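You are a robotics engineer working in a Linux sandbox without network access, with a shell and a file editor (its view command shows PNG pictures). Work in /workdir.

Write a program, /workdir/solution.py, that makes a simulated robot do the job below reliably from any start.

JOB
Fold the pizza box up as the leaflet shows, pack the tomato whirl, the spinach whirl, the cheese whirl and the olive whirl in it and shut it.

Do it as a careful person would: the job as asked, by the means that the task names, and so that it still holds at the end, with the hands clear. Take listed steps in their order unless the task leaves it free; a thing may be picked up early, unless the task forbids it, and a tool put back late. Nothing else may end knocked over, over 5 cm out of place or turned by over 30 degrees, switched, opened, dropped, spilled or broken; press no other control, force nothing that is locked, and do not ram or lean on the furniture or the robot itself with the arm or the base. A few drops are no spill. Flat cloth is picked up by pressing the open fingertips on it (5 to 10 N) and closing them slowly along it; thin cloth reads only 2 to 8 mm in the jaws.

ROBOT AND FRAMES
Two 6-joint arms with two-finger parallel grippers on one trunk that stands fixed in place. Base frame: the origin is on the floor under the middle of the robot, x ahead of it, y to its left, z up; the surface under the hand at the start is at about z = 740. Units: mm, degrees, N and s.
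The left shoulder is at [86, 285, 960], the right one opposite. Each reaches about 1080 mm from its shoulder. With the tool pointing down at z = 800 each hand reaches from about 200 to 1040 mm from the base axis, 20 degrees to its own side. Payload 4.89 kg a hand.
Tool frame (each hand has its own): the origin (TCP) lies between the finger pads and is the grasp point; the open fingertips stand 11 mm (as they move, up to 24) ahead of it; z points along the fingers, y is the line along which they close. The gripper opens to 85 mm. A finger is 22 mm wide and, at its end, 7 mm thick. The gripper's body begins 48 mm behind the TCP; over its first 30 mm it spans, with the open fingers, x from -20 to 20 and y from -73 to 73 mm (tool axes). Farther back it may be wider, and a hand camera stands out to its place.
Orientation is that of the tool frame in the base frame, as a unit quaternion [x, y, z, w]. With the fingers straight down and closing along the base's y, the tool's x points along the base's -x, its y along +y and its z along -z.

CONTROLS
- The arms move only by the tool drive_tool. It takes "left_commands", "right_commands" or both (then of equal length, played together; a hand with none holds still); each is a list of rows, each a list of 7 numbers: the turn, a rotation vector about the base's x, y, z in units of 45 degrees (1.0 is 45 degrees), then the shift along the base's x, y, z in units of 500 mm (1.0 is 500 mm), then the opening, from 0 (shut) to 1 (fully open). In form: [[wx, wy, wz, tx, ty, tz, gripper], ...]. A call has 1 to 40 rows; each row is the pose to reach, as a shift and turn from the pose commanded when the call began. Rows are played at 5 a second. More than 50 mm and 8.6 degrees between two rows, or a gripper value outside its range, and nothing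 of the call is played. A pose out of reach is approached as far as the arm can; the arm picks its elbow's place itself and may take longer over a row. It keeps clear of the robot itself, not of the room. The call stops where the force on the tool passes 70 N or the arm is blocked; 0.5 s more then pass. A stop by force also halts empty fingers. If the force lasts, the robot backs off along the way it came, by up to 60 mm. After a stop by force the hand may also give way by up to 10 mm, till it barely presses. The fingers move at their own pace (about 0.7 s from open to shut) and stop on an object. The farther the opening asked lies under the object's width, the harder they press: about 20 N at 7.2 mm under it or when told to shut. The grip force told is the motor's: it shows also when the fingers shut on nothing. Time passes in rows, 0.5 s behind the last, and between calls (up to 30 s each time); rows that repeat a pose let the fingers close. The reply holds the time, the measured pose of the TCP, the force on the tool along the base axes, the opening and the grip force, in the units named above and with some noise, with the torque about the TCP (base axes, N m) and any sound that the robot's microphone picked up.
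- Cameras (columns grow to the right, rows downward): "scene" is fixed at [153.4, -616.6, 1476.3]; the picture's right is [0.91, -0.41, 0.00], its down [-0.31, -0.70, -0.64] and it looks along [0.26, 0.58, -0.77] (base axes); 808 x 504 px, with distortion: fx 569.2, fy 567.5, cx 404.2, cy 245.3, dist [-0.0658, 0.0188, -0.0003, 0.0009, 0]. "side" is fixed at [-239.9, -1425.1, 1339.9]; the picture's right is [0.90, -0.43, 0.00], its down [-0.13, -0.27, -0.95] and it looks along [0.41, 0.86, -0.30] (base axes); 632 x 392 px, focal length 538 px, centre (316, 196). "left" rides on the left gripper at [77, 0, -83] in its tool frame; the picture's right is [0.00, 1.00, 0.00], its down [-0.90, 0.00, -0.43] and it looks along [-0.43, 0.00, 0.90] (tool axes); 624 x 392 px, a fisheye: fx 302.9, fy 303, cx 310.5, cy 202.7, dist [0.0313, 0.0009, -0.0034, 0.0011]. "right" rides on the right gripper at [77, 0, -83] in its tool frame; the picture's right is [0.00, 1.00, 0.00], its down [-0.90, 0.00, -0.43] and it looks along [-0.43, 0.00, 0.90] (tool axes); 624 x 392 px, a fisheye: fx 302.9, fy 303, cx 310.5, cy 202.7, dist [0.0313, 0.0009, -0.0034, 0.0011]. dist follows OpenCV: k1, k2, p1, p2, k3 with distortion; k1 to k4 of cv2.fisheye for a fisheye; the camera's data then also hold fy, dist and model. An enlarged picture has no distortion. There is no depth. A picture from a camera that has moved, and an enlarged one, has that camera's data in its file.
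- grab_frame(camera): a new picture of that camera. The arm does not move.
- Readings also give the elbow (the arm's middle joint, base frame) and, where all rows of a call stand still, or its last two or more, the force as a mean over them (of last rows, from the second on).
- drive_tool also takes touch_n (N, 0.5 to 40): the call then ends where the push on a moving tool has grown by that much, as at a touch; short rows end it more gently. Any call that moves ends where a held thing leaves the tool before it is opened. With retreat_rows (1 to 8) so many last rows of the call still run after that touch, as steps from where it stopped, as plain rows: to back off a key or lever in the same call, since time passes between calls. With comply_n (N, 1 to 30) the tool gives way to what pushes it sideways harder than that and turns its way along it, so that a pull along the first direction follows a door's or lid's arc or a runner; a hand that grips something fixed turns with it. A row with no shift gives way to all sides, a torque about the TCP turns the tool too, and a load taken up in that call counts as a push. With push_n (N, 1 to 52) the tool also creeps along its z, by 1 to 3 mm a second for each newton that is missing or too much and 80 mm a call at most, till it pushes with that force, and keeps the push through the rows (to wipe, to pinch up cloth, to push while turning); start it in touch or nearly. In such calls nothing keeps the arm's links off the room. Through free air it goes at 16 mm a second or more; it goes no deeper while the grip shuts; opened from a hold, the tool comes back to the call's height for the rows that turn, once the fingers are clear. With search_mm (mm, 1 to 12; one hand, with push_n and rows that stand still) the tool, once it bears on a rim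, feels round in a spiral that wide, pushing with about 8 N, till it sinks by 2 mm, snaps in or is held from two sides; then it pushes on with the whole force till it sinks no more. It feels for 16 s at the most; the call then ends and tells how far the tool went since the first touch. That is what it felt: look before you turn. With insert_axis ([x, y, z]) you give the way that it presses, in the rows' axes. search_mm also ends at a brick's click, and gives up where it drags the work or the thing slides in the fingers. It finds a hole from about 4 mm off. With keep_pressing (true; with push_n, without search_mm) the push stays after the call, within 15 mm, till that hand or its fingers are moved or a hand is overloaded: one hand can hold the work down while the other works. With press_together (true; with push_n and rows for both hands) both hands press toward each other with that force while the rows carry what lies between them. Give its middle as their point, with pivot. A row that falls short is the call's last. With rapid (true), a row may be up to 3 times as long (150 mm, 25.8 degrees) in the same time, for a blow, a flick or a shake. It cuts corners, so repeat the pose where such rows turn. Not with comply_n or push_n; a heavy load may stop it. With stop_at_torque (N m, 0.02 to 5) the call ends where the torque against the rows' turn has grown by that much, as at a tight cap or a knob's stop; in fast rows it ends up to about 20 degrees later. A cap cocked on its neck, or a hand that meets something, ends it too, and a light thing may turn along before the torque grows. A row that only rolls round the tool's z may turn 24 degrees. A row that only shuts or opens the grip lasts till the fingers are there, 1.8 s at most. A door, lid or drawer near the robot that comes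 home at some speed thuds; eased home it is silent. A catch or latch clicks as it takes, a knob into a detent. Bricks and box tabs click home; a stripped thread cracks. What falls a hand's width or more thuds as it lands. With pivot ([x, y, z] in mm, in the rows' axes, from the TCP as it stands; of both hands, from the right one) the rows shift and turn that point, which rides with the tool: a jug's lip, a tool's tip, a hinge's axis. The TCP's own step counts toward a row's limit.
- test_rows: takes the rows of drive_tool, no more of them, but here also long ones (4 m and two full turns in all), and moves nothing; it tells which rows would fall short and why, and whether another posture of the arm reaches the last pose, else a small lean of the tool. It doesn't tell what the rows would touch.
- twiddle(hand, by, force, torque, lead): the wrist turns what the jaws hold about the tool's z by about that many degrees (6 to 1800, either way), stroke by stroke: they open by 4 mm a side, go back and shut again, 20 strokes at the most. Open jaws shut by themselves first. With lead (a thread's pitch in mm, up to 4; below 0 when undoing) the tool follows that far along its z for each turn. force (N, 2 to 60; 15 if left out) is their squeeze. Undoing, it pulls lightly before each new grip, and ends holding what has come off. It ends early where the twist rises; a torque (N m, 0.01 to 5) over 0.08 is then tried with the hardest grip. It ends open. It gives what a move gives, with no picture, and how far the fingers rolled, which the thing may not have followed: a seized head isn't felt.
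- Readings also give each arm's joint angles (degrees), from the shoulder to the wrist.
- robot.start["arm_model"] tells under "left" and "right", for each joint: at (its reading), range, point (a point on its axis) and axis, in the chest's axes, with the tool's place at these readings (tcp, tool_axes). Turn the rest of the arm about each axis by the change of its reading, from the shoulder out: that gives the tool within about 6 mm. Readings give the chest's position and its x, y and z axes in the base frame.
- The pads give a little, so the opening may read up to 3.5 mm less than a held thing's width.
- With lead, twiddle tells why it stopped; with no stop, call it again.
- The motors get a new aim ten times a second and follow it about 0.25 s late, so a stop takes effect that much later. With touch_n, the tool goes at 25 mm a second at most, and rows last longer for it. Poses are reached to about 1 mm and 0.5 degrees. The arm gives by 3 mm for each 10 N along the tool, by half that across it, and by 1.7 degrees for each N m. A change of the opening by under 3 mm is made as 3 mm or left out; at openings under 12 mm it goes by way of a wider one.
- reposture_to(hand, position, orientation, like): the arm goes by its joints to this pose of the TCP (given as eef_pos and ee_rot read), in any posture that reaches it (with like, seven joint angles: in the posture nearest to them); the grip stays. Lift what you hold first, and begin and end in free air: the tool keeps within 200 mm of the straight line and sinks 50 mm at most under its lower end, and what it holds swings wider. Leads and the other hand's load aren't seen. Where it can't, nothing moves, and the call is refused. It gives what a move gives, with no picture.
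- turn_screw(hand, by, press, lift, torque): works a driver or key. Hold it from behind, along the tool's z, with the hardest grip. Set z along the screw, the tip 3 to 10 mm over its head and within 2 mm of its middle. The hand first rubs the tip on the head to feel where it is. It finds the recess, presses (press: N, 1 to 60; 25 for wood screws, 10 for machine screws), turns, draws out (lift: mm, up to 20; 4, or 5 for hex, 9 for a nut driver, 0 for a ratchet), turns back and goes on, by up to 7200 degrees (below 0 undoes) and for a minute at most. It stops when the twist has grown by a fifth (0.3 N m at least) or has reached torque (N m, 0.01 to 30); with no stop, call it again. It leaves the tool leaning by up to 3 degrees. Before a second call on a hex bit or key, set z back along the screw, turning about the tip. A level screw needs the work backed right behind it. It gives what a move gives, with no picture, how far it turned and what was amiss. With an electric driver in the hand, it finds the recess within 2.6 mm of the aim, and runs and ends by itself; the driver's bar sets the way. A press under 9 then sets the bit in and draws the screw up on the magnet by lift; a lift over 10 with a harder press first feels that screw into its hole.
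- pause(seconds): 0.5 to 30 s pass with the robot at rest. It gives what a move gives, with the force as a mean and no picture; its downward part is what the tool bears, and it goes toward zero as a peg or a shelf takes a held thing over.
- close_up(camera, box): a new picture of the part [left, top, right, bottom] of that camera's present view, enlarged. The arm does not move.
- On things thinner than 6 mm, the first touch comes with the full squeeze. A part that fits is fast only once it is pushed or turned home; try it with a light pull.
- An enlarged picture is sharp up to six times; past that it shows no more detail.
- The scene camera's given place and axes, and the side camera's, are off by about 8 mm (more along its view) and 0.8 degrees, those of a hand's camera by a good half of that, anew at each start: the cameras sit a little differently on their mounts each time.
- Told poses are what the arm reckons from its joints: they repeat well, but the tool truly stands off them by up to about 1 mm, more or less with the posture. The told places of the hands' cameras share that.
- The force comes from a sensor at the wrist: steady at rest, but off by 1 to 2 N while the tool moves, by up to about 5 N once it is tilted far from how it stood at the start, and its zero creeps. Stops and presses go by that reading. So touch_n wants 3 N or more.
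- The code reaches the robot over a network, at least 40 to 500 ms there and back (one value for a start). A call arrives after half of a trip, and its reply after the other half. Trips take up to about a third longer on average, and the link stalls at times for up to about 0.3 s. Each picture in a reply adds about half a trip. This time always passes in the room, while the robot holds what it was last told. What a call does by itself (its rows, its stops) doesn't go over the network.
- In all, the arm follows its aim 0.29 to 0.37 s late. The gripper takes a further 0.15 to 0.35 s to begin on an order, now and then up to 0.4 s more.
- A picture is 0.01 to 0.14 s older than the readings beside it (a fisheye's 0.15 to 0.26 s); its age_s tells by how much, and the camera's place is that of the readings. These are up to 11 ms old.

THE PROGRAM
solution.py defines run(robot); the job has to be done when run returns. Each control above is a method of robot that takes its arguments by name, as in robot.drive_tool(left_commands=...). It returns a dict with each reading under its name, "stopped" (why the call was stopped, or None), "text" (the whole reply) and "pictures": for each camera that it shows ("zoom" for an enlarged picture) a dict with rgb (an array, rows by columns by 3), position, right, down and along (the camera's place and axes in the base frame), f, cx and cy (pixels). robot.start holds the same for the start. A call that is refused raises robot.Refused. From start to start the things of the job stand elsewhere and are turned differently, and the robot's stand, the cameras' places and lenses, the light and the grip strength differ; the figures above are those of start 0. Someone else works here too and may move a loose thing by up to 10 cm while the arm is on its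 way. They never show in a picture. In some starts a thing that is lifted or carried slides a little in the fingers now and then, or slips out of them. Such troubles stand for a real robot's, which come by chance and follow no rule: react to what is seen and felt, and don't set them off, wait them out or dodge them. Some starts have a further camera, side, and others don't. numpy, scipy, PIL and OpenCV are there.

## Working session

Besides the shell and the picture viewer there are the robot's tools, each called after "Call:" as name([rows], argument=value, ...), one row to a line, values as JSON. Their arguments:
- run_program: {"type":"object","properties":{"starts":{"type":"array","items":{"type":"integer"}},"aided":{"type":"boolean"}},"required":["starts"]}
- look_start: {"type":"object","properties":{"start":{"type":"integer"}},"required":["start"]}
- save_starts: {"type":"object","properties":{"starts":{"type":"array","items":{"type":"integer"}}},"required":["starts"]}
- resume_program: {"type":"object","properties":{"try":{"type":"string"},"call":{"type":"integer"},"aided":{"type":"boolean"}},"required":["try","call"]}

Start 0 reads:
time_s: 0.0
left_eef_pos: [540.5, 376.0, 979.1]
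left_ee_rot: [0.0, 1.0, 0.0, 0.001]
left_wrist_force: [0.0, 0.0, 0.0]
left_ft_torque: [0.0, 0.0, 0.0]
left_opening: 85.2
left_grip_force: 0.0
left_joint angles: [-10.9, 1.0, 0.0, 113.8, 114.8, 90.0, -11.0]
left_elbow: [67.8, 414.1, 1385.0]
right_eef_pos: [558.8, -43.7, 1021.8]
right_ee_rot: [0.0, 1.0, 0.0, 0.0]
right_wrist_force: [0.0, 0.0, 0.0]
right_ft_torque: [0.0, 0.0, 0.0]
right_opening: 85.2
right_grip_force: 0.1
right_joint angles: [24.7, 18.0, 0.0, 86.8, 104.8, 90.0, 24.6]
right_elbow: [176.1, -358.8, 1364.0]
chest position: [0.1, 0.1, 960.1]
chest axes: [[1.0, 0.0, 0.0], [0.0, 1.0, 0.0], [0.0, 0.0, 1.0]]
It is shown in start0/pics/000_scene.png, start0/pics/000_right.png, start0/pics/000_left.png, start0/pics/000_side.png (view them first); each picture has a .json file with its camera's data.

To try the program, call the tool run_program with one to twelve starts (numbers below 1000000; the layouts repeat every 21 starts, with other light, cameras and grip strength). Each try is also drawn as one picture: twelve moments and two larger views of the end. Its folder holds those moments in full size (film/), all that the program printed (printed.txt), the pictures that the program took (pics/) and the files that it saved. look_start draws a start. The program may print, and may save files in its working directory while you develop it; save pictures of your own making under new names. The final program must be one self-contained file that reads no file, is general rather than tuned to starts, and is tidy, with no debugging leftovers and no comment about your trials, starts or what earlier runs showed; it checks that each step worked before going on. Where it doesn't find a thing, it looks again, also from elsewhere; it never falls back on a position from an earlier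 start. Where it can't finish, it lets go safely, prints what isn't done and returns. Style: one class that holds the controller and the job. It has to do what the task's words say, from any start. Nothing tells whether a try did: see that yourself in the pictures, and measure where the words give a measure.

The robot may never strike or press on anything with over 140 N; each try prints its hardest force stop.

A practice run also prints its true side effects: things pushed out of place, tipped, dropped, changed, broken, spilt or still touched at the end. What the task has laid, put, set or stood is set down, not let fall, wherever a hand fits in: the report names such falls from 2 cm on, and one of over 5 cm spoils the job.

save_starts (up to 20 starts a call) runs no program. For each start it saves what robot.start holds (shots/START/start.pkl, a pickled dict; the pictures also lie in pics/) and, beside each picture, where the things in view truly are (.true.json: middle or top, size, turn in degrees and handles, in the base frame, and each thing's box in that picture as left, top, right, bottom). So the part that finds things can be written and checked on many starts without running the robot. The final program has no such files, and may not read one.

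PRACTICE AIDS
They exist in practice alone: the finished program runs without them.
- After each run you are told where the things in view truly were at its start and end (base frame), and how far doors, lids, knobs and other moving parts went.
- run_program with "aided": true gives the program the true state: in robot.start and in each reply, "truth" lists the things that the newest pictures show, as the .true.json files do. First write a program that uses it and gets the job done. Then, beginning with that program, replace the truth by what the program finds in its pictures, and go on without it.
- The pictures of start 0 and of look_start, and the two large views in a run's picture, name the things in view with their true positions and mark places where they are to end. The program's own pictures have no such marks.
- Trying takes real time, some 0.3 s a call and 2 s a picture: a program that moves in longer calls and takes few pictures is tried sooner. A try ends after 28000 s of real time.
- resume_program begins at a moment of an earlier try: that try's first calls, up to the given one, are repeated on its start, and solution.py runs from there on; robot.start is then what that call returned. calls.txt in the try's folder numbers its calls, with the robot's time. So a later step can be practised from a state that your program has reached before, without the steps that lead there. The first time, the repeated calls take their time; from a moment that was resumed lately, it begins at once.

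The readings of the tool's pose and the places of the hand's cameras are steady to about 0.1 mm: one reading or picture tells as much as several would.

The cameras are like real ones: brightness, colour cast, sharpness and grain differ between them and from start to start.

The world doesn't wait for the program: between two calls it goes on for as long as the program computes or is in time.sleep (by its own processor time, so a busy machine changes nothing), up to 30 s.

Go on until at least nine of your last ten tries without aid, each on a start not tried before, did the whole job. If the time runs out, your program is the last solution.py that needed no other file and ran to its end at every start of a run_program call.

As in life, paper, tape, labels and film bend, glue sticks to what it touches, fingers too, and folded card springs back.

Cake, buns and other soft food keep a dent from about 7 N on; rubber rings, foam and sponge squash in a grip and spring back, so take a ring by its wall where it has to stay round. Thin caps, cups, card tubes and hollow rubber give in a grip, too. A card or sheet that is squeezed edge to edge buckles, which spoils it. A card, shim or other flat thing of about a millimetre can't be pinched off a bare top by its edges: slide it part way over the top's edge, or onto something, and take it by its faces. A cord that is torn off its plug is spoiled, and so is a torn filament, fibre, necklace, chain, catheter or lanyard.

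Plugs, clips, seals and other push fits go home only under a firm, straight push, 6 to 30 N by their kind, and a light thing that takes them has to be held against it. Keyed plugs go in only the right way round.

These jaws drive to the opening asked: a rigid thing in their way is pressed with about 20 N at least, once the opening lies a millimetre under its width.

```bash
cd /workdir; ls -laR . | head -50; cat start0/pics/*.json | head -200; nproc; free -g; python3 --version
```

```text
.:
total 16
drwxr-xr-x  4 agent agent 4096 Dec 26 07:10 .
drwxr-xr-x 22 root  root  4096 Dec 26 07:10 ..
drwxr-xr-x  2 agent agent 4096 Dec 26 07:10 pics
drwxr-xr-x  3 agent agent 4096 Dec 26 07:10 start0

./pics:
total 8
drwxr-xr-x 2 agent agent 4096 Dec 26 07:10 .
drwxr-xr-x 4 agent agent 4096 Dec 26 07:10 ..

./start0:
total 12
drwxr-xr-x 3 agent agent 4096 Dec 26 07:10 .
drwxr-xr-x 4 agent agent 4096 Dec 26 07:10 ..
drwxr-xr-x 2 agent agent 4096 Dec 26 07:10 pics

./start0/pics:
total 1588
drwxr-xr-x 2 agent agent   4096 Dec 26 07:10 .
drwxr-xr-x 3 agent agent   4096 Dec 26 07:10 ..
-rw-r--r-- 1 agent agent    268 Jan  1  1970 000_left.json
-rw-r--r-- 1 agent agent 334132 Jan  1  1970 000_left.png
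-rw-r--r-- 1 agent agent    270 Jan  1  1970 000_right.json
-rw-r--r-- 1 agent agent 300516 Jan  1  1970 000_right.png
-rw-r--r-- 1 agent agent    276 Jan  1  1970 000_scene.json
-rw-r--r-- 1 agent agent 612453 Jan  1  1970 000_scene.png
-rw-r--r-- 1 agent agent    198 Jan  1  1970 000_side.json
-rw-r--r-- 1 agent agent 345376 Jan  1  1970 000_side.png
{"position": [463.7, 376.0, 1062.2], "right": [-0.0, 1.0, -0.0003], "down": [0.9022, 0.0002, 0.4313], "along": [0.4313, -0.0002, -0.9022], "f": 302.9, "cx": 310.5, "cy": 202.7, "fy": 303.0, "dist": [0.0313, 0.0009, -0.0034, 0.0011], "model": "fisheye", "age_s": 0.223}{"position": [481.7, -43.8, 1104.7], "right": [-0.0013, 1.0, -0.0002], "down": [0.9029, 0.0014, 0.4299], "along": [0.4299, 0.0004, -0.9029], "f": 302.9, "cx": 310.5, "cy": 202.7, "fy": 303.0, "dist": [0.0313, 0.0009, -0.0034, 0.0011], "model": "fisheye", "age_s": 0.184}{"position": [153.4, -616.6, 1476.3], "right": [0.9124, -0.4093, 0.0], "down": [-0.3147, -0.7014, -0.6395], "along": [0.2618, 0.5835, -0.7688], "f": 569.2, "cx": 404.2, "cy": 245.3, "fy": 567.5, "dist": [-0.0658, 0.0188, -0.0003, 0.0009, 0], "model": "radial", "age_s": 0.075}{"position": [-239.9, -1425.1, 1339.9], "right": [0.9017, -0.4324, 0.0], "down": [-0.1301, -0.2714, -0.9536], "along": [0.4123, 0.8599, -0.301], "f": 538.5, "cx": 316.0, "cy": 196.0, "age_s": 0.072}2
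               total        used        free      shared  buff/cache   available
Mem:               3           0           3           0           0           3
Swap:              0           0           0
Python 3.13.15
```

View /workdir/start0/pics/000_scene.png

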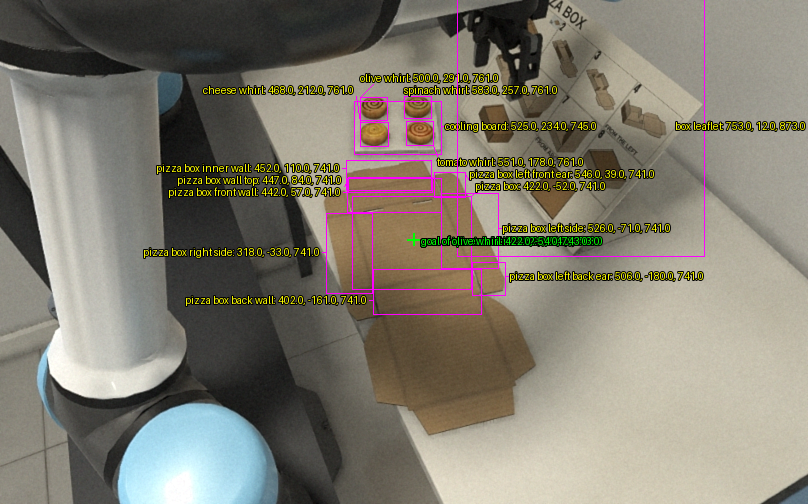

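View /workdir/start0/pics/000_right.png

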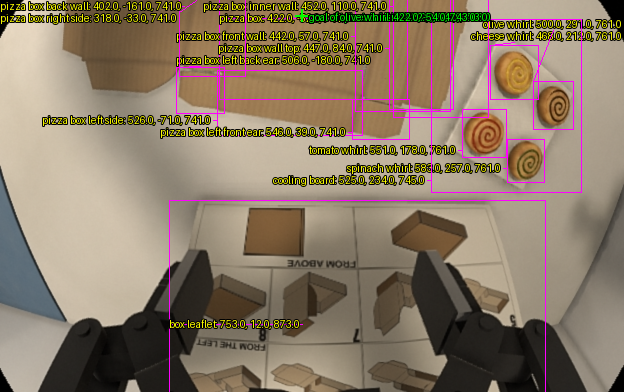

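View /workdir/start0/pics/000_left.png

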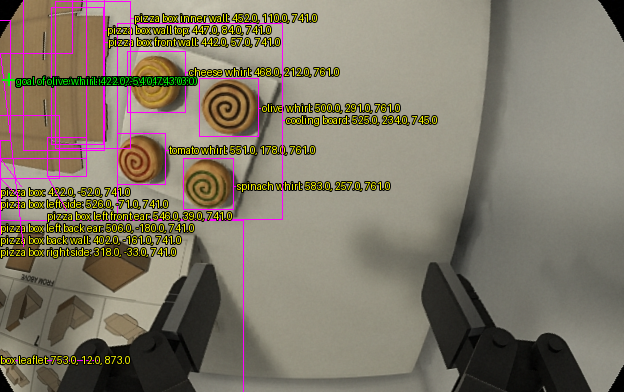

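View /workdir/start0/pics/000_side.png

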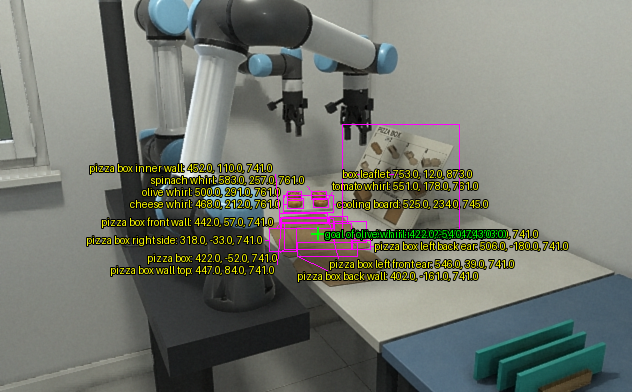

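Call:
save_starts(starts=[0,1,2,3,4,5,6,7,8,9,10,11,12,13,14,15,16,17,18,19])

```text
shots/0: start.pkl, pics/000_scene.true.json, pics/000_right.true.json, pics/000_left.true.json, pics/000_side.true.json
shots/1: start.pkl, pics/000_scene.true.json, pics/000_right.true.json, pics/000_left.true.json, pics/000_side.true.json
shots/2: start.pkl, pics/000_scene.true.json, pics/000_right.true.json, pics/000_left.true.json, pics/000_side.true.json
shots/3: start.pkl, pics/000_scene.true.json, pics/000_right.true.json, pics/000_left.true.json, pics/000_side.true.json
shots/4: start.pkl, pics/000_scene.true.json, pics/000_right.true.json, pics/000_left.true.json, pics/000_side.true.json
shots/5: start.pkl, pics/000_scene.true.json, pics/000_right.true.json, pics/000_left.true.json, pics/000_side.true.json
shots/6: start.pkl, pics/000_scene.true.json, pics/000_right.true.json, pics/000_left.true.json, pics/000_side.true.json
shots/7: start.pkl, pics/000_scene.true.json, pics/000_right.true.json, pics/000_left.true.json, pics/000_side.true.json
shots/8: start.pkl, pics/000_scene.true.json, pics/000_right.true.json, pics/000_left.true.json, pics/000_side.true.json
shots/9: start.pkl, pics/000_scene.true.json, pics/000_right.true.json, pics/000_left.true.json, pics/000_side.true.json
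shots/10: start.pkl, pics/000_scene.true.json, pics/000_right.true.json, pics/000_left.true.json, pics/000_side.true.json
shots/11: start.pkl, pics/000_scene.true.json, pics/000_right.true.json, pics/000_left.true.json, pics/000_side.true.json
shots/12: start.pkl, pics/000_scene.true.json, pics/000_right.true.json, pics/000_left.true.json, pics/000_side.true.json
shots/13: start.pkl, pics/000_scene.true.json, pics/000_right.true.json, pics/000_left.true.json, pics/000_side.true.json
shots/14: start.pkl, pics/000_scene.true.json, pics/000_right.true.json, pics/000_left.true.json, pics/000_side.true.json
shots/15: start.pkl, pics/000_scene.true.json, pics/000_right.true.json, pics/000_left.true.json, pics/000_side.true.json
shots/16: start.pkl, pics/000_scene.true.json, pics/000_right.true.json, pics/000_left.true.json, pics/000_side.true.json
shots/17: start.pkl, pics/000_scene.true.json, pics/000_right.true.json, pics/000_left.true.json, pics/000_side.true.json
shots/18: start.pkl, pics/000_scene.true.json, pics/000_right.true.json, pics/000_left.true.json, pics/000_side.true.json
shots/19: start.pkl, pics/000_scene.true.json, pics/000_right.true.json, pics/000_left.true.json, pics/000_side.true.json
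```

Call:
save_starts(starts=[20])

```text
shots/20: start.pkl, pics/000_scene.true.json, pics/000_right.true.json, pics/000_left.true.json, pics/000_side.true.json
```

```bash
cd /workdir; ls shots/0 shots/0/pics; cat shots/0/pics/000_scene.true.json; echo; python3 -c "
import pickle
s=pickle.load(open('shots/0/start.pkl','rb'))
for k,v in s.items():
    if k=='pictures':
        for c,p in v.items(): print(c,{a:(b if a!='rgb' else b.shape) for a,b in p.items()})
    else: print(k,v)
"; pip list 2>/dev/null
```

```text
shots/0:
pics
start.pkl

shots/0/pics:
000_left.json
000_left.png
000_left.true.json
000_right.json
000_right.png
000_right.true.json
000_scene.json
000_scene.png
000_scene.true.json
000_side.json
000_side.png
000_side.true.json
{"time_s": 0.0, "things": [{"name": "pizza box", "centre": [422.0, -52.0, 741.0], "size": [163.0, 173.0, 3.0], "yaw": 170.0, "tilt": 0, "foot_top_z": [740.0, 743.0], "box": [352, 196, 471, 289]}, {"name": "tomato whirl", "centre": [551.0, 178.0, 761.0], "size": [54.0, 54.0, 23.0], "yaw": -112.0, "tilt": 0, "foot_top_z": [750.0, 773.0], "box": [406, 121, 433, 145]}, {"name": "pizza box inside", "top": [422.0, -54.0, 743.0], "size": [136.0, 136.0], "yaw": 170.0}, {"name": "spinach whirl", "centre": [583.0, 257.0, 761.0], "size": [54.0, 54.0, 23.0], "yaw": -42.0, "tilt": 0, "foot_top_z": [750.0, 773.0], "box": [404, 96, 431, 118]}, {"name": "cheese whirl", "centre": [468.0, 212.0, 761.0], "size": [54.0, 54.0, 23.0], "yaw": 28.0, "tilt": 0, "foot_top_z": [750.0, 773.0], "box": [360, 122, 388, 146]}, {"name": "olive whirl", "centre": [500.0, 291.0, 761.0], "size": [54.0, 54.0, 23.0], "yaw": 98.0, "tilt": 0, "foot_top_z": [750.0, 773.0], "box": [360, 97, 387, 120]}, {"name": "cooling board", "centre": [525.0, 234.0, 745.0], "size":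 [160.0, 170.0, 10.0], "yaw": -112.0, "tilt": 0, "foot_top_z": [740.0, 750.0], "box": [354, 101, 441, 154]}, {"name": "box leaflet", "centre": [753.0, 12.0, 873.0], "size": [420.0, 193.0, 265.0], "yaw": -91.0, "tilt": 0, "foot_top_z": [740.0, 1005.0], "box": [457, -8, 704, 256]}, {"name": "pizza box left side", "centre": [526.0, -71.0, 741.0], "moves": "turns", "axis": [-0.18, -0.98, 0.0], "pivot": [502.0, -67.0, 741.0], "now": 0.0, "shut_open": [90.0, 0.0], "box": [441, 193, 498, 268]}, {"name": "pizza box left front ear", "centre": [546.0, 39.0, 741.0], "handles": [[541.0, 63.0, 741.0]], "moves": "turns", "axis": [0.98, -0.18, 0.0], "pivot": [542.0, 10.0, 741.0], "now": -0.0, "shut_open": [90.0, 0.0], "box": [434, 172, 465, 197]}, {"name": "pizza box left back ear", "centre": [506.0, -180.0, 741.0], "handles": [[493.0, -198.0, 741.0]], "moves": "turns", "axis": [-0.98, 0.18, 0.0], "pivot": [512.0, -153.0, 741.0], "now": 0.0, "shut_open": [90.0, 0.0], "box": [472, 262, 505, 295]}, {"name": "pizza box front wall", "centre": [442.0, 57.0, 741.0], "moves": "turns", "axis": [0.98, -0.18, 0.0], "pivot": [438.0, 33.0, 741.0], "now": -0.0, "shut_open": [90.0, 0.0], "box": [347, 178, 441, 212]}, {"name": "pizza box wall top", "centre": [447.0, 84.0, 741.0], "moves": "turns", "axis": [0.98, -0.18, 0.0], "pivot": [446.0, 80.0, 741.0], "now": -0.0, "shut_open": [90.0, 0.0], "box": [348, 177, 432, 192]}, {"name": "pizza box inner wall", "centre": [452.0, 110.0, 741.0], "handles": [[455.0, 125.0, 741.0]], "moves": "turns", "axis": [0.98, -0.18, 0.0], "pivot": [448.0, 87.0, 741.0], "now": 0.0, "shut_open": [90.0, 0.0], "box": [346, 160, 431, 190]}, {"name": "pizza box back wall", "centre": [402.0, -161.0, 741.0], "moves": "turns", "axis": [-0.98, 0.18, 0.0], "pivot": [407.0, -138.0,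 741.0], "now": -0.0, "shut_open": [90.0, 0.0], "box": [373, 269, 481, 314]}, {"name": "pizza box right side", "centre": [318.0, -33.0, 741.0], "moves": "turns", "axis": [0.18, 0.98, 0.0], "pivot": [342.0, -38.0, 741.0], "now": 0.0, "shut_open": [90.0, 0.0], "box": [326, 213, 372, 293]}]}
stopped None
text time_s: 0.0
left_eef_pos: [540.5, 376.0, 979.1]
left_ee_rot: [0.0, 1.0, 0.0, 0.001]
left_wrist_force: [0.0, 0.0, 0.0]
left_ft_torque: [0.0, 0.0, 0.0]
left_opening: 85.2
left_grip_force: 0.0
left_joint angles: [-10.9, 1.0, 0.0, 113.8, 114.8, 90.0, -11.0]
left_elbow: [67.8, 414.1, 1385.0]
right_eef_pos: [558.8, -43.7, 1021.8]
right_ee_rot: [0.0, 1.0, 0.0, 0.0]
right_wrist_force: [0.0, 0.0, 0.0]
right_ft_torque: [0.0, 0.0, 0.0]
right_opening: 85.2
right_grip_force: 0.1
right_joint angles: [24.7, 18.0, 0.0, 86.8, 104.8, 90.0, 24.6]
right_elbow: [176.1, -358.8, 1364.0]
chest position: [0.1, 0.1, 960.1]
chest axes: [[1.0, 0.0, 0.0], [0.0, 1.0, 0.0], [0.0, 0.0, 1.0]]
time_s 0.0
left_eef_pos [540.5, 376.0, 979.1]
left_ee_rot [0.0, 1.0, 0.0, 0.001]
left_wrist_force [0.0, 0.0, 0.0]
left_ft_torque [0.0, 0.0, 0.0]
left_opening 85.2
left_grip_force 0.0
left_joint angles [-10.9, 1.0, 0.0, 113.8, 114.8, 90.0, -11.0]
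left_elbow [67.8, 414.1, 1385.0]
right_eef_pos [558.8, -43.7, 1021.8]
right_ee_rot [0.0, 1.0, 0.0, 0.0]
right_wrist_force [0.0, 0.0, 0.0]
right_ft_torque [0.0, 0.0, 0.0]
right_opening 85.2
right_grip_force 0.1
right_joint angles [24.7, 18.0, 0.0, 86.8, 104.8, 90.0, 24.6]
right_elbow [176.1, -358.8, 1364.0]
chest position [0.1, 0.1, 960.1]
chest axes [[1.0, 0.0, 0.0], [0.0, 1.0, 0.0], [0.0, 0.0, 1.0]]
scene {'position': array([ 153.4, -616.6, 1476.3]), 'right': array([ 0.9124, -0.4093,  0.    ]), 'down': array([-0.3147, -0.7014, -0.6395]), 'along': array([ 0.2618,  0.5835, -0.7688]), 'f': 569.2, 'cx': 404.2, 'cy': 245.3, 'fy': 567.5, 'dist': array([-0.0658,  0.0188, -0.0003,  0.0009,  0.    ]), 'model': 'radial', 'age_s': 0.075, 'rgb': (504, 808, 3)}
right {'position': array([ 481.7,  -43.8, 1104.7]), 'right': array([-1.3e-03,  1.0e+00, -2.0e-04]), 'down': array([0.9029, 0.0014, 0.4299]), 'along': array([ 4.299e-01,  4.000e-04, -9.029e-01]), 'f': 302.9, 'cx': 310.5, 'cy': 202.7, 'fy': 303.0, 'dist': array([ 0.0313,  0.0009, -0.0034,  0.0011]), 'model': 'fisheye', 'age_s': 0.184, 'rgb': (392, 624, 3)}
left {'position': array([ 463.7,  376. , 1062.2]), 'right': array([-0.e+00,  1.e+00, -3.e-04]), 'down': array([9.022e-01, 2.000e-04, 4.313e-01]), 'along': array([ 4.313e-01, -2.000e-04, -9.022e-01]), 'f': 302.9, 'cx': 310.5, 'cy': 202.7, 'fy': 303.0, 'dist': array([ 0.0313,  0.0009, -0.0034,  0.0011]), 'model': 'fisheye', 'age_s': 0.223, 'rgb': (392, 624, 3)}
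side {'position': array([ -239.9, -1425.1,  1339.9]), 'right': array([ 0.9017, -0.4324,  0.    ]), 'down': array([-0.1301, -0.2714, -0.9536]), 'along': array([ 0.4123,  0.8599, -0.301 ]), 'f': 538.5, 'cx': 316.0, 'cy': 196.0, 'age_s': 0.072, 'rgb': (392, 632, 3)}
arm_model {'left': {'at': [-10.92, 0.97, 0.0, 113.77, 114.84, 89.96, -10.96], 'range': [[-170.0, 170.0], [-95.0, 112.0], [0.0, 0.0], [2.0, 164.0], [-66.0, 273.0], [-170.0, 170.0], [-175.0, 175.0]], 'point': [[60.0, 420.0, 0.0], [86.1, 284.5, 0.0], [86.1, 284.5, 0.0], [68.4, 414.5, 424.9], [418.0, 481.9, 260.9], [442.0, 357.2, 260.9], [540.4, 376.1, 161.0]], 'axis': [[0.0, 0.0, -1.0], [-0.1894, 0.9819, 0.0], [0.0, 0.0, 0.0], [-0.1894, 0.9819, 0.0], [0.1894, -0.9819, 0.0], [0.9819, 0.1894, 0.0017], [-0.0018, 0.0004, 1.0]], 'slides': [False, False, False, False, False, False, False], 'tcp': [540.6, 376.1, 19.0], 'tool_axes': [[-1.0, 0.0008, -0.0018], [0.0008, 1.0, -0.0004], [0.0018, -0.0004, -1.0]]}, 'right': {'at': [24.65, 18.01, 0.0, 86.82, 104.85, 90.0, 24.63], 'range': [[-170.0, 170.0], [-95.0, 112.0], [0.0, 0.0], [2.0, 164.0], [-66.0, 273.0], [-170.0, 170.0], [-175.0, 175.0]], 'point': [[60.0, -420.0, 0.0], [2.4, -294.6, 0.0], [2.4, -294.6, 0.0], [176.5, -358.8, 404.2], [520.9, -200.8, 303.9], [467.9, -85.3, 303.9], [558.8, -43.6, 203.9]], 'axis': [[0.0, 0.0, 1.0], [-0.4171, 0.9088, 0.0], [0.0, 0.0, 0.0], [-0.4171, 0.9088, 0.0], [0.4171, -0.9088, 0.0], [-0.9088, -0.4171, -0.0004], [0.0004, 0.0001, -1.0]], 'slides': [False, False, False, False, False, False, False], 'tcp': [558.9, -43.6, 61.9], 'tool_axes': [[-1.0, -0.0004, -0.0004], [-0.0004, 1.0, 0.0001], [0.0004, 0.0001, -1.0]]}}
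```

```bash
cd /workdir; python3 -c "
import json,glob
for s in range(21):
    T={}
    for f in glob.glob(f'shots/{s}/pics/*.true.json'):
        for t in json.load(open(f))['things']: T[t['name']]=t
    import pickle
    st=pickle.load(open(f'shots/{s}/start.pkl','rb'))
    b=T['pizza box']; c=T['cooling board']; l=T.get('box leaflet')
    print(s,'box',b['centre'],b['size'],b['yaw'],'board',c['centre'],c['yaw'],'leaf',l['centre'],l['yaw'], 'wh',T['tomato whirl']['size'], list(st['pictures'].keys()))
    print('    ',st['left_eef_pos'],st['right_eef_pos'],st['chest position'],st['pictures']['scene']['position'],[n for n in T if not n.startswith('pizza box') and 'whirl' not in n])
"
python3 -c "
from PIL import Image
ims=[Image.open(f'/workdir/shots/{s}/pics/000_scene.png').convert('RGB').resize((606,378)) for s in range(21)]
for k in range(2):
    W=Image.new('RGB',(606*3,378*4))
    for i,im in enumerate(ims[k*12:k*12+12]): W.paste(im,((i%3)*606,(i//3)*378))
    W.save(f'/workdir/m_scene{k}.png')
"; python3 -c "import scipy, cv2, numpy; print(scipy.__version__, cv2.__version__, numpy.__version__)"; python3 -c "import matplotlib"; python3 -c "import mujoco"; which gcc
```

```text
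0 box [422.0, -52.0, 741.0] [163.0, 173.0, 3.0] 170.0 board [525.0, 234.0, 745.0] -112.0 leaf [753.0, 12.0, 873.0] -91.0 wh [54.0, 54.0, 23.0] ['scene', 'right', 'left', 'side']
     [540.5, 376.0, 979.1] [558.8, -43.7, 1021.8] [0.1, 0.1, 960.1] [ 153.4 -616.6 1476.3] ['cooling board', 'box leaflet']
1.16.1 4.12.0 2.3.5Traceback (most recent call last):
  File "<string>", line 9, in <module>
    b=T['pizza box']; c=T['cooling board']; l=T.get('box leaflet')
                        ~^^^^^^^^^^^^^^^^^
KeyError: 'cooling board'
Traceback (most recent call last):
  File "<string>", line 1, in <module>
    import matplotlib
ModuleNotFoundError: No module named 'matplotlib'
which: no gcc in (/usr/local/sbin:/usr/local/bin:/usr/sbin:/usr/bin:/sbin:/bin)
```

View /workdir/m_scene0.png

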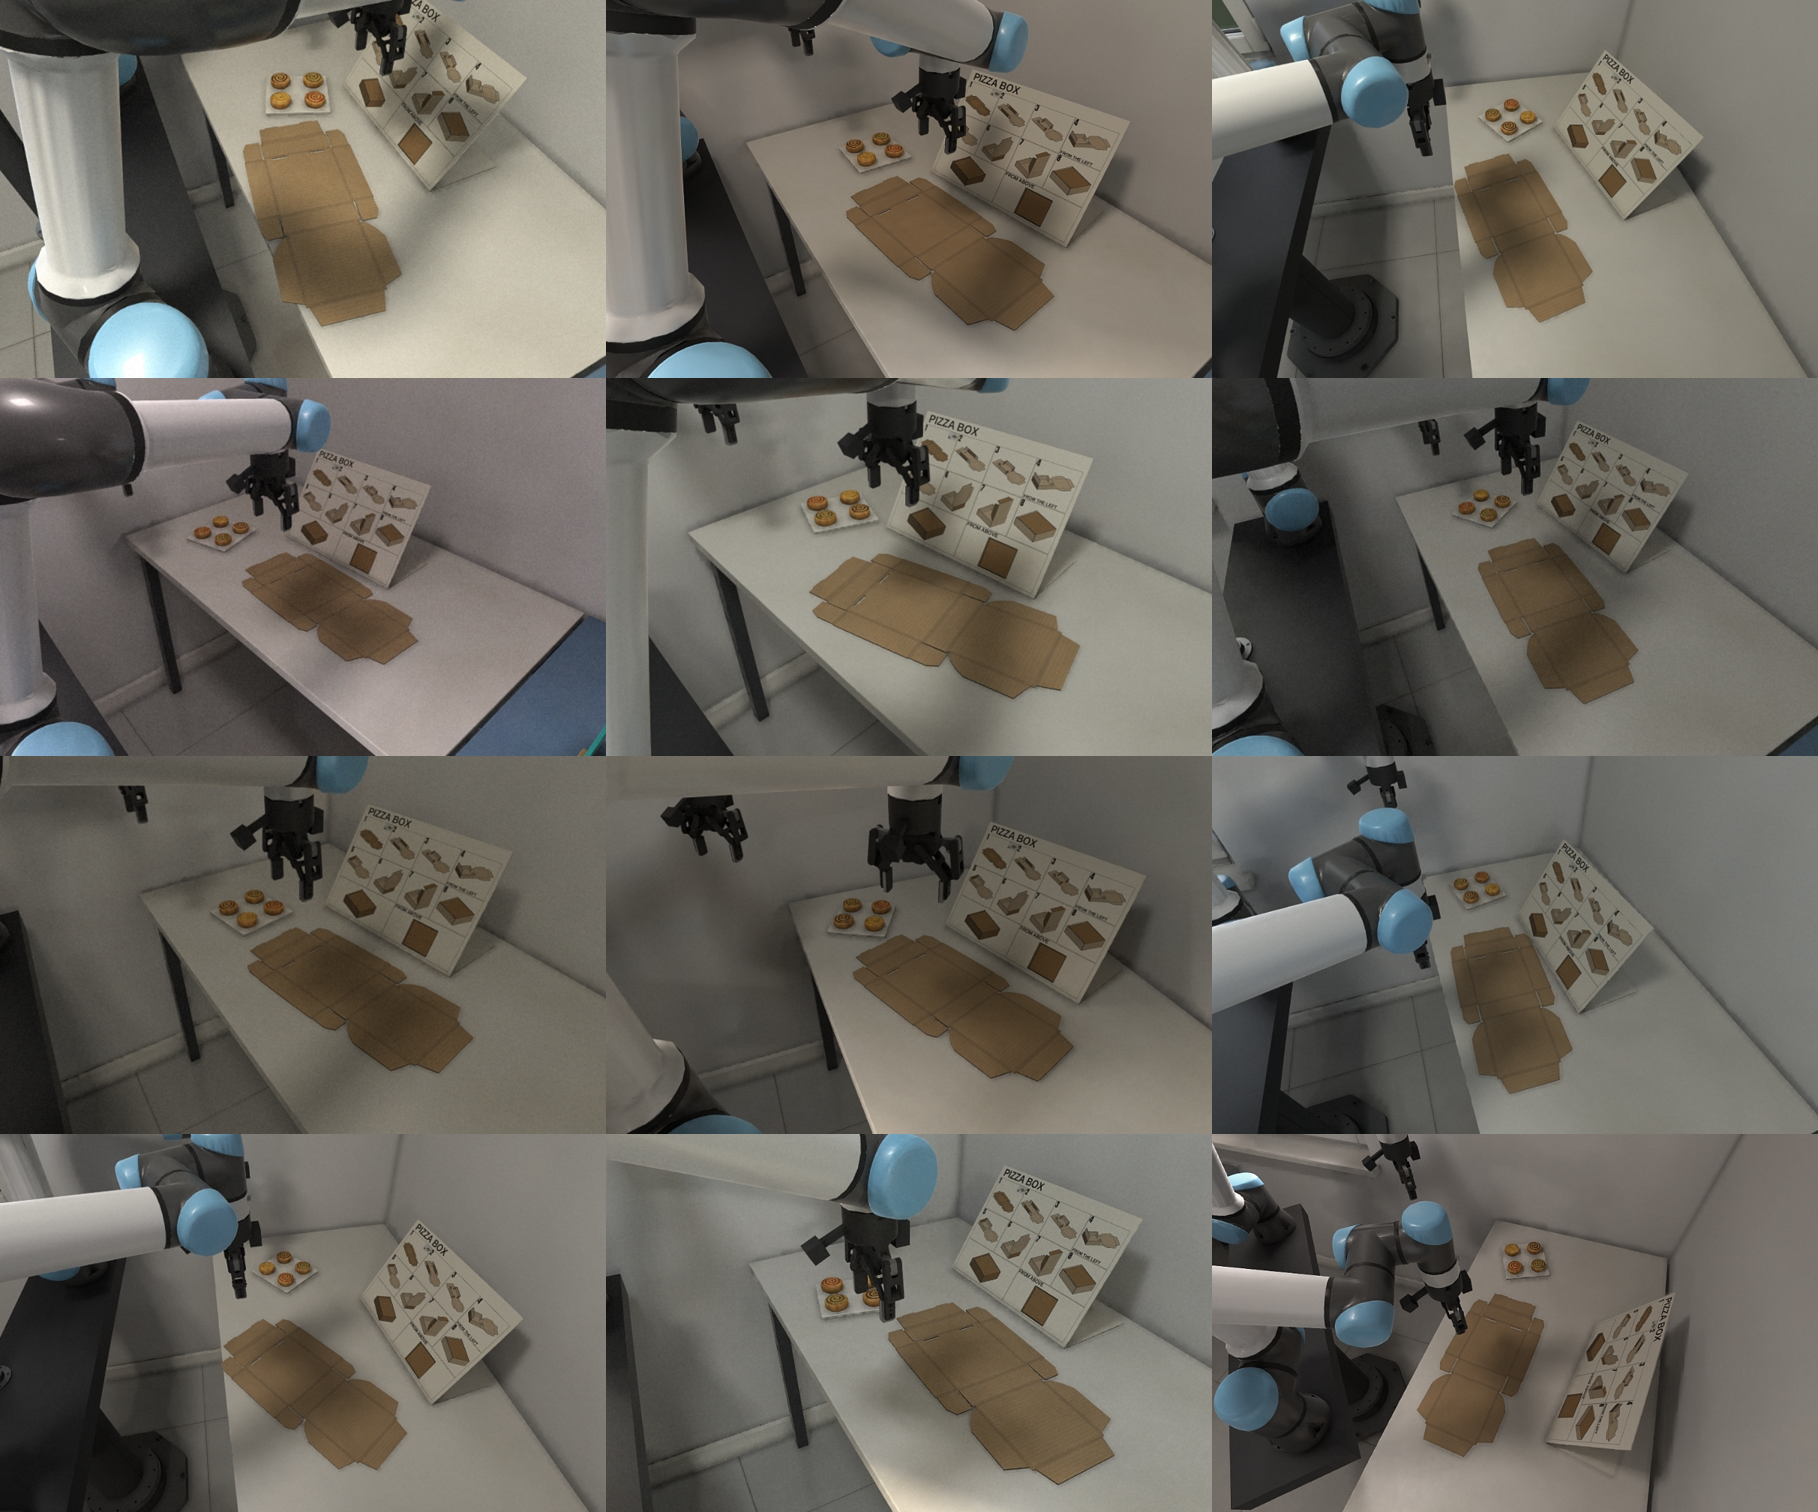

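View /workdir/m_scene1.png

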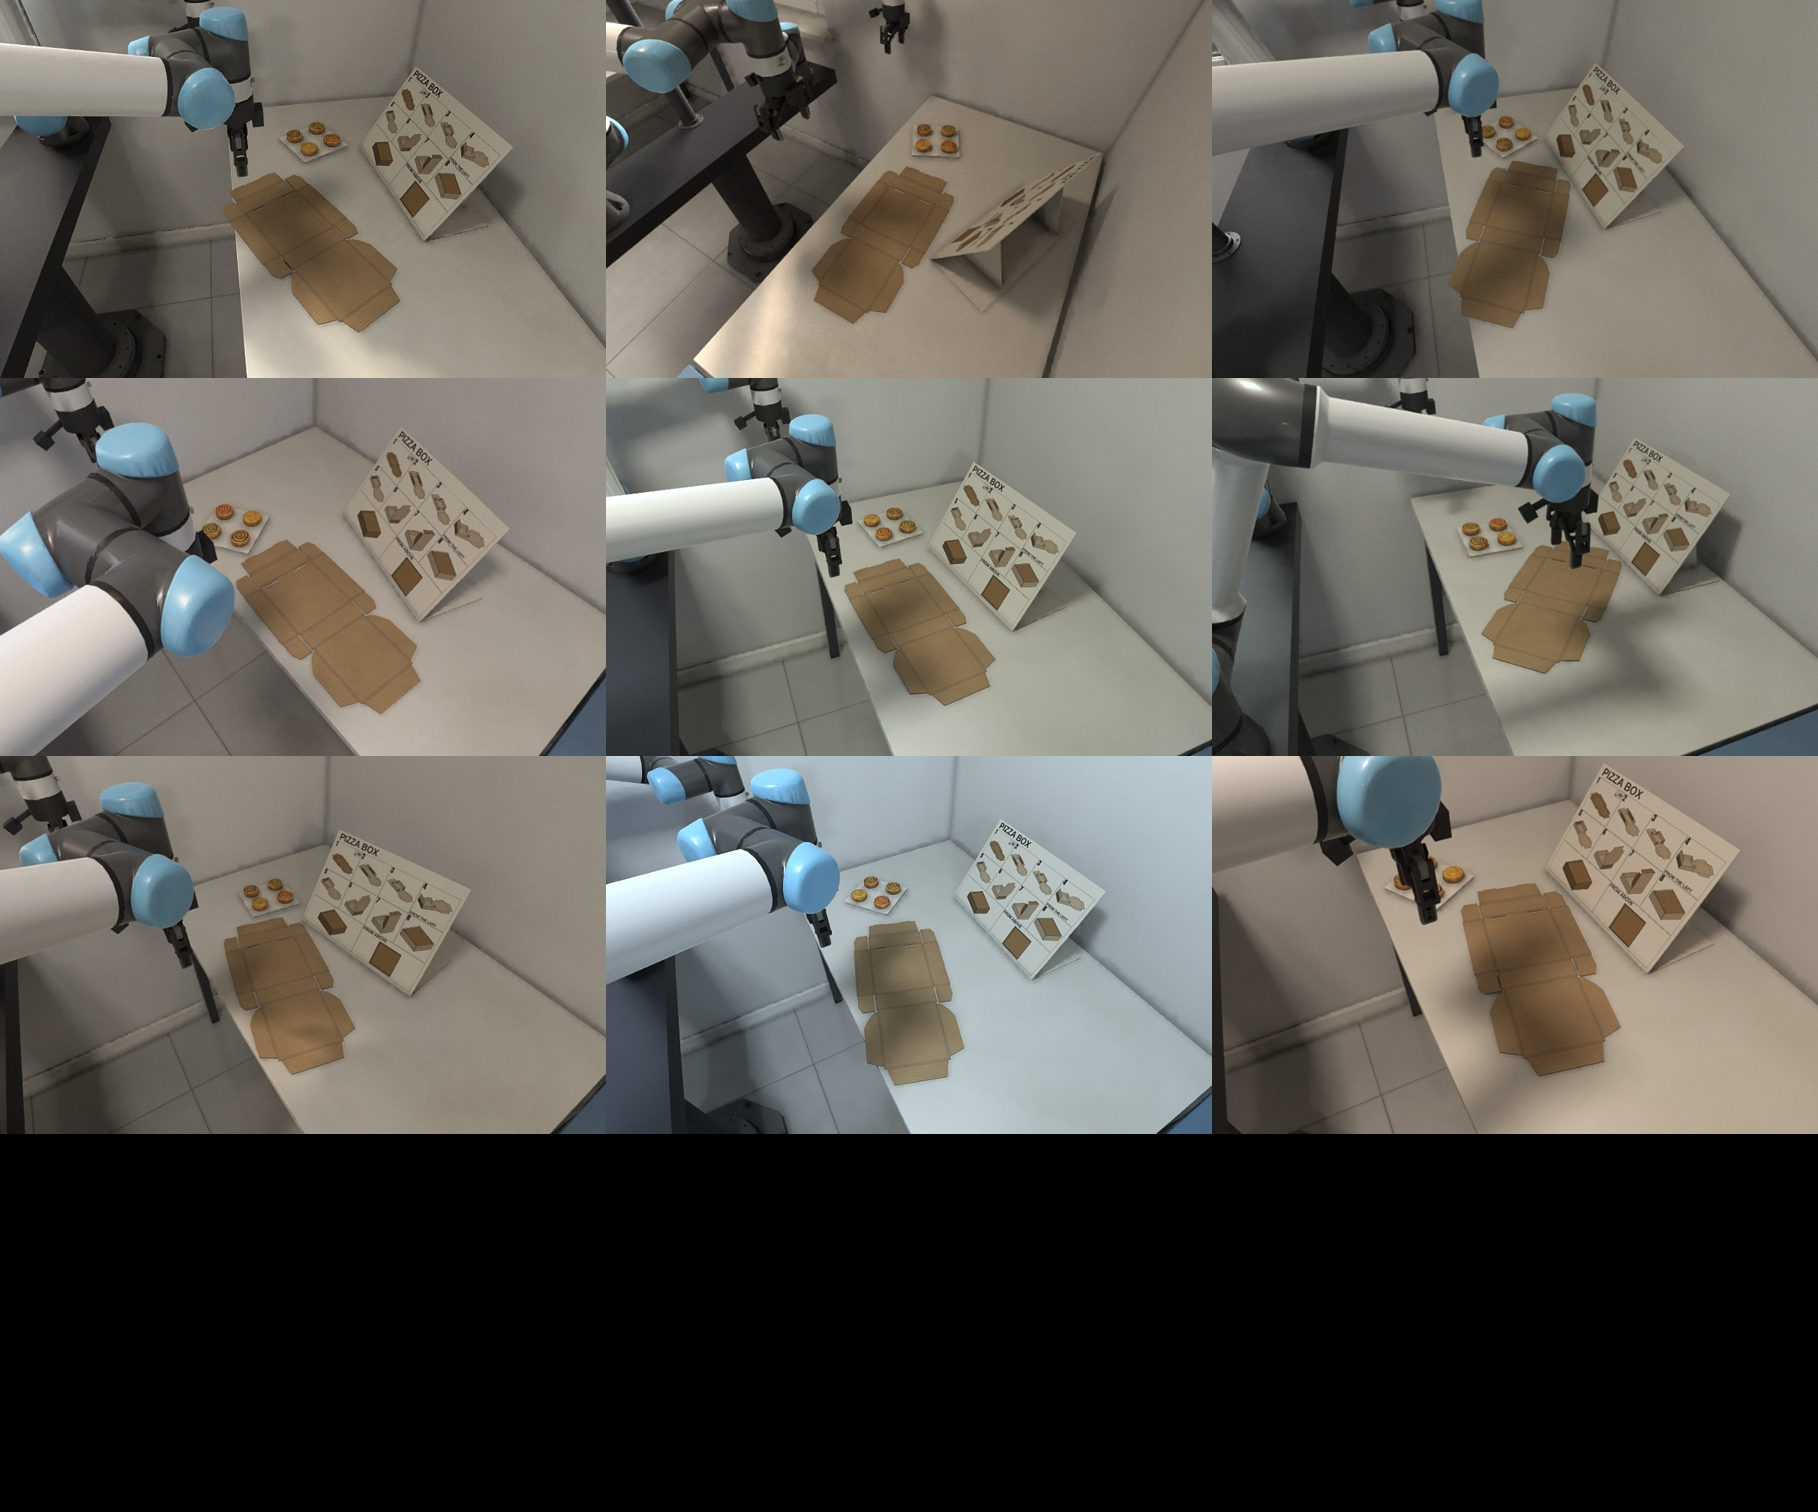

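```bash
cd /workdir; python3 -c "
import json,glob,pickle
for s in range(21):
    T={}
    for f in glob.glob(f'shots/{s}/pics/*.true.json'):
        for t in json.load(open(f))['things']: T[t['name']]=t
    st=pickle.load(open(f'shots/{s}/start.pkl','rb'))
    b=T['pizza box']; c=T.get('cooling board',{}); l=T.get('box leaflet')
    print(s,'box',b['centre'],b['size'],b['yaw'],'board',c.get('centre'),c.get('yaw'),'leaf',l['centre'],l['yaw'], 'wh',T['tomato whirl']['size'], len(st['pictures']))
    print('    ',st['left_eef_pos'],st['right_eef_pos'],st['chest position'],st['pictures']['scene']['position'],[n for n in T if not n.startswith('pizza box') and 'whirl' not in n])
allT={}
for s in range(21):
    for f in glob.glob(f'shots/{s}/pics/*.true.json'):
        for t in json.load(open(f))['things']: allT.setdefault(t['name'],(s,t))
for n,v in allT.items(): print(v)
"
cat > solution.py <<'EOF'
import numpy as np
from scipy.spatial.transform import Rotation as R
from PIL import Image
def run(robot):
    s=robot.start
    def save(r,cam,name): Image.fromarray(r['pictures'][cam]['rgb']).save(name)
    # look at the leaflet with the right hand
    rot=R.from_euler('y',-25,degrees=True)*R.from_quat([0,1,0,0])
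    r=robot.reposture_to(hand='right',position=[560,10,960],orientation=list(rot.as_quat()))
    print(r['text'])
    r=robot.grab_frame(camera='right'); print(r['text'])
    for i in range(3):
        for j in range(3):
            r=robot.close_up(camera='right',box=[100+i*140,20+j*90,100+i*140+170,20+j*90+115])
    r=robot.grab_frame(camera='scene')
EOF
```

```text
0 box [422.0, -52.0, 741.0] [163.0, 173.0, 3.0] 170.0 board [525.0, 234.0, 745.0] -112.0 leaf [753.0, 12.0, 873.0] -91.0 wh [54.0, 54.0, 23.0] 4
     [540.5, 376.0, 979.1] [558.8, -43.7, 1021.8] [0.1, 0.1, 960.1] [ 153.4 -616.6 1476.3] ['cooling board', 'box leaflet']
1 box [536.0, -57.0, 741.0] [163.0, 173.0, 3.0] -174.0 board None None leaf [815.0, -86.0, 873.0] -79.0 wh [54.0, 54.0, 23.0] 4
     [442.2, 344.2, 1075.4] [554.1, -85.4, 976.6] [-0.1, 0.1, 960.0] [ 124.9 -659.2 1370.8] ['box leaflet']Traceback (most recent call last):
  File "<string>", line 9, in <module>
    print(s,'box',b['centre'],b['size'],b['yaw'],'board',c.get('centre'),c.get('yaw'),'leaf',l['centre'],l['yaw'], 'wh',T['tomato whirl']['size'], len(st['pictures']))
                                                                                             ~^^^^^^^^^^
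TypeError: 'NoneType' object is not subscriptable
```

Call:
run_program(starts=[0], aided=true)

```text
start 0: the program ran to its end; ended at 3 s after 12 calls; force stops 0; side effects: none; picture: runs/003_start0/film.png
truly, at the start (base frame, mm): pizza box middle [422.0, -52.0, 741.0], turned 170.0 degrees; tomato whirl middle [551.0, 178.0, 761.0], turned -112.0 degrees; pizza box inside top [422.0, -54.0, 743.0], turned 170.0 degrees; spinach whirl middle [583.0, 257.0, 761.0], turned -42.0 degrees; cheese whirl middle [468.0, 212.0, 761.0], turned 28.0 degrees; olive whirl middle [500.0, 291.0, 761.0], turned 98.0 degrees; cooling board middle [525.0, 234.0, 745.0], turned -112.0 degrees; box leaflet middle [753.0, 12.0, 873.0], turned -91.0 degrees; pizza box left side middle [526.0, -71.0, 741.0], turned to 0.0 degrees (shut 90.0, open 0.0); pizza box left front ear middle [546.0, 39.0, 741.0], turned to -0.0 degrees (shut 90.0, open 0.0); pizza box left back ear middle [506.0, -180.0, 741.0], turned to 0.0 degrees (shut 90.0, open 0.0); pizza box front wall middle [442.0, 57.0, 741.0], turned to -0.0 degrees (shut 90.0, open 0.0); pizza box wall top middle [447.0, 84.0, 741.0], turned to -0.0 degrees (shut 90.0, open 0.0); pizza box inner wall middle [452.0, 110.0, 741.0], turned to 0.0 degrees (shut 90.0, open 0.0); pizza box back wall middle [402.0, -161.0, 741.0], turned to -0.0 degrees (shut 90.0, open 0.0); pizza box right side middle [318.0, -33.0, 741.0], turned to 0.0 degrees (shut 90.0, open 0.0)
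truly, at the end (base frame, mm): pizza box middle [422.0, -52.0, 741.0], turned 170.0 degrees; tomato whirl middle [551.0, 178.0, 761.0], turned -112.0 degrees; pizza box inside top [422.0, -54.0, 743.0], turned 170.0 degrees; spinach whirl middle [583.0, 257.0, 761.0], turned -42.0 degrees; cheese whirl middle [468.0, 212.0, 761.0], turned 28.0 degrees; olive whirl middle [500.0, 291.0, 761.0], turned 98.0 degrees; pizza box left front ear middle [546.0, 39.0, 741.0], turned to -0.0 degrees (shut 90.0, open 0.0); box leaflet middle [753.0, 12.0, 873.0], turned -91.0 degrees; pizza box left side middle [526.0, -71.0, 741.0], turned to 0.0 degrees (shut 90.0, open 0.0); pizza box front wall middle [442.0, 57.0, 741.0], turned to -0.0 degrees (shut 90.0, open 0.0); pizza box wall top middle [447.0, 84.0, 741.0], turned to -0.0 degrees (shut 90.0, open 0.0); pizza box inner wall middle [452.0, 110.0, 741.0], turned to 0.0 degrees (shut 90.0, open 0.0); cooling board middle [525.0, 234.0, 745.0], turned -112.0 degrees; pizza box left back ear middle [506.0, -180.0, 741.0], turned to 0.0 degrees (shut 90.0, open 0.0); pizza box right front ear middle [339.0, 77.0, 741.0], turned to -0.0 degrees (shut 90.0, open 0.0); pizza box back wall middle [402.0, -161.0, 741.0], turned to -0.0 degrees (shut 90.0, open 0.0)
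truly, parts that move: pizza box left side turns from 90 (shut) to 0 (open) degrees: 0 at the start, 0 to 0 on the way, 0 at the end; pizza box left front ear turns from 90 (shut) to 0 (open) degrees: -0 at the start, -0 to -0 on the way, -0 at the end; pizza box left back ear turns from 90 (shut) to 0 (open) degrees: 0 at the start, 0 to 0 on the way, 0 at the end; pizza box front wall turns from 90 (shut) to 0 (open) degrees: -0 at the start, -0 to -0 on the way, -0 at the end; pizza box wall top turns from 90 (shut) to 0 (open) degrees: -0 at the start, -0 to -0 on the way, -0 at the end; pizza box inner wall turns from 90 (shut) to 0 (open) degrees: 0 at the start, 0 to 0 on the way, 0 at the end; pizza box back wall turns from 90 (shut) to 0 (open) degrees: -0 at the start, -0 to -0 on the way, -0 at the end; pizza box right side turns from 90 (shut) to 0 (open) degrees: 0 at the start, 0 to 0 on the way, 0 at the end
time_s: 1.7
left_eef_pos: [540.5, 376.0, 979.1]
left_ee_rot: [0.0, 1.0, 0.0, 0.001]
left_wrist_force: [-0.3, -0.6, 0.0]
left_ft_torque: [0.07, -0.05, 0.0]
left_opening: 85.2
left_grip_force: 0.1
left_joint angles: [-10.9, 1.0, 0.0, 113.8, 114.8, 90.0, -11.0]
left_elbow: [67.8, 414.1, 1385.0]
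right_eef_pos: [559.9, 10.4, 959.8]
right_ee_rot: [0.002, 0.976, 0.0, 0.216]
right_wrist_force: [0.7, -0.6, -1.3]
right_ft_torque: [0.12, 0.02, 0.0]
right_opening: 85.2
right_grip_force: 0.0
right_joint angles: [34.0, 20.5, 0.0, 102.7, 144.3, 103.7, 31.7]
right_elbow: [180.1, -330.9, 1358.1]
chest position: [0.1, 0.1, 960.1]
chest axes: [[1.0, 0.0, 0.0], [0.0, 1.0, 0.0], [0.0, 0.0, 1.0]]
taken
```

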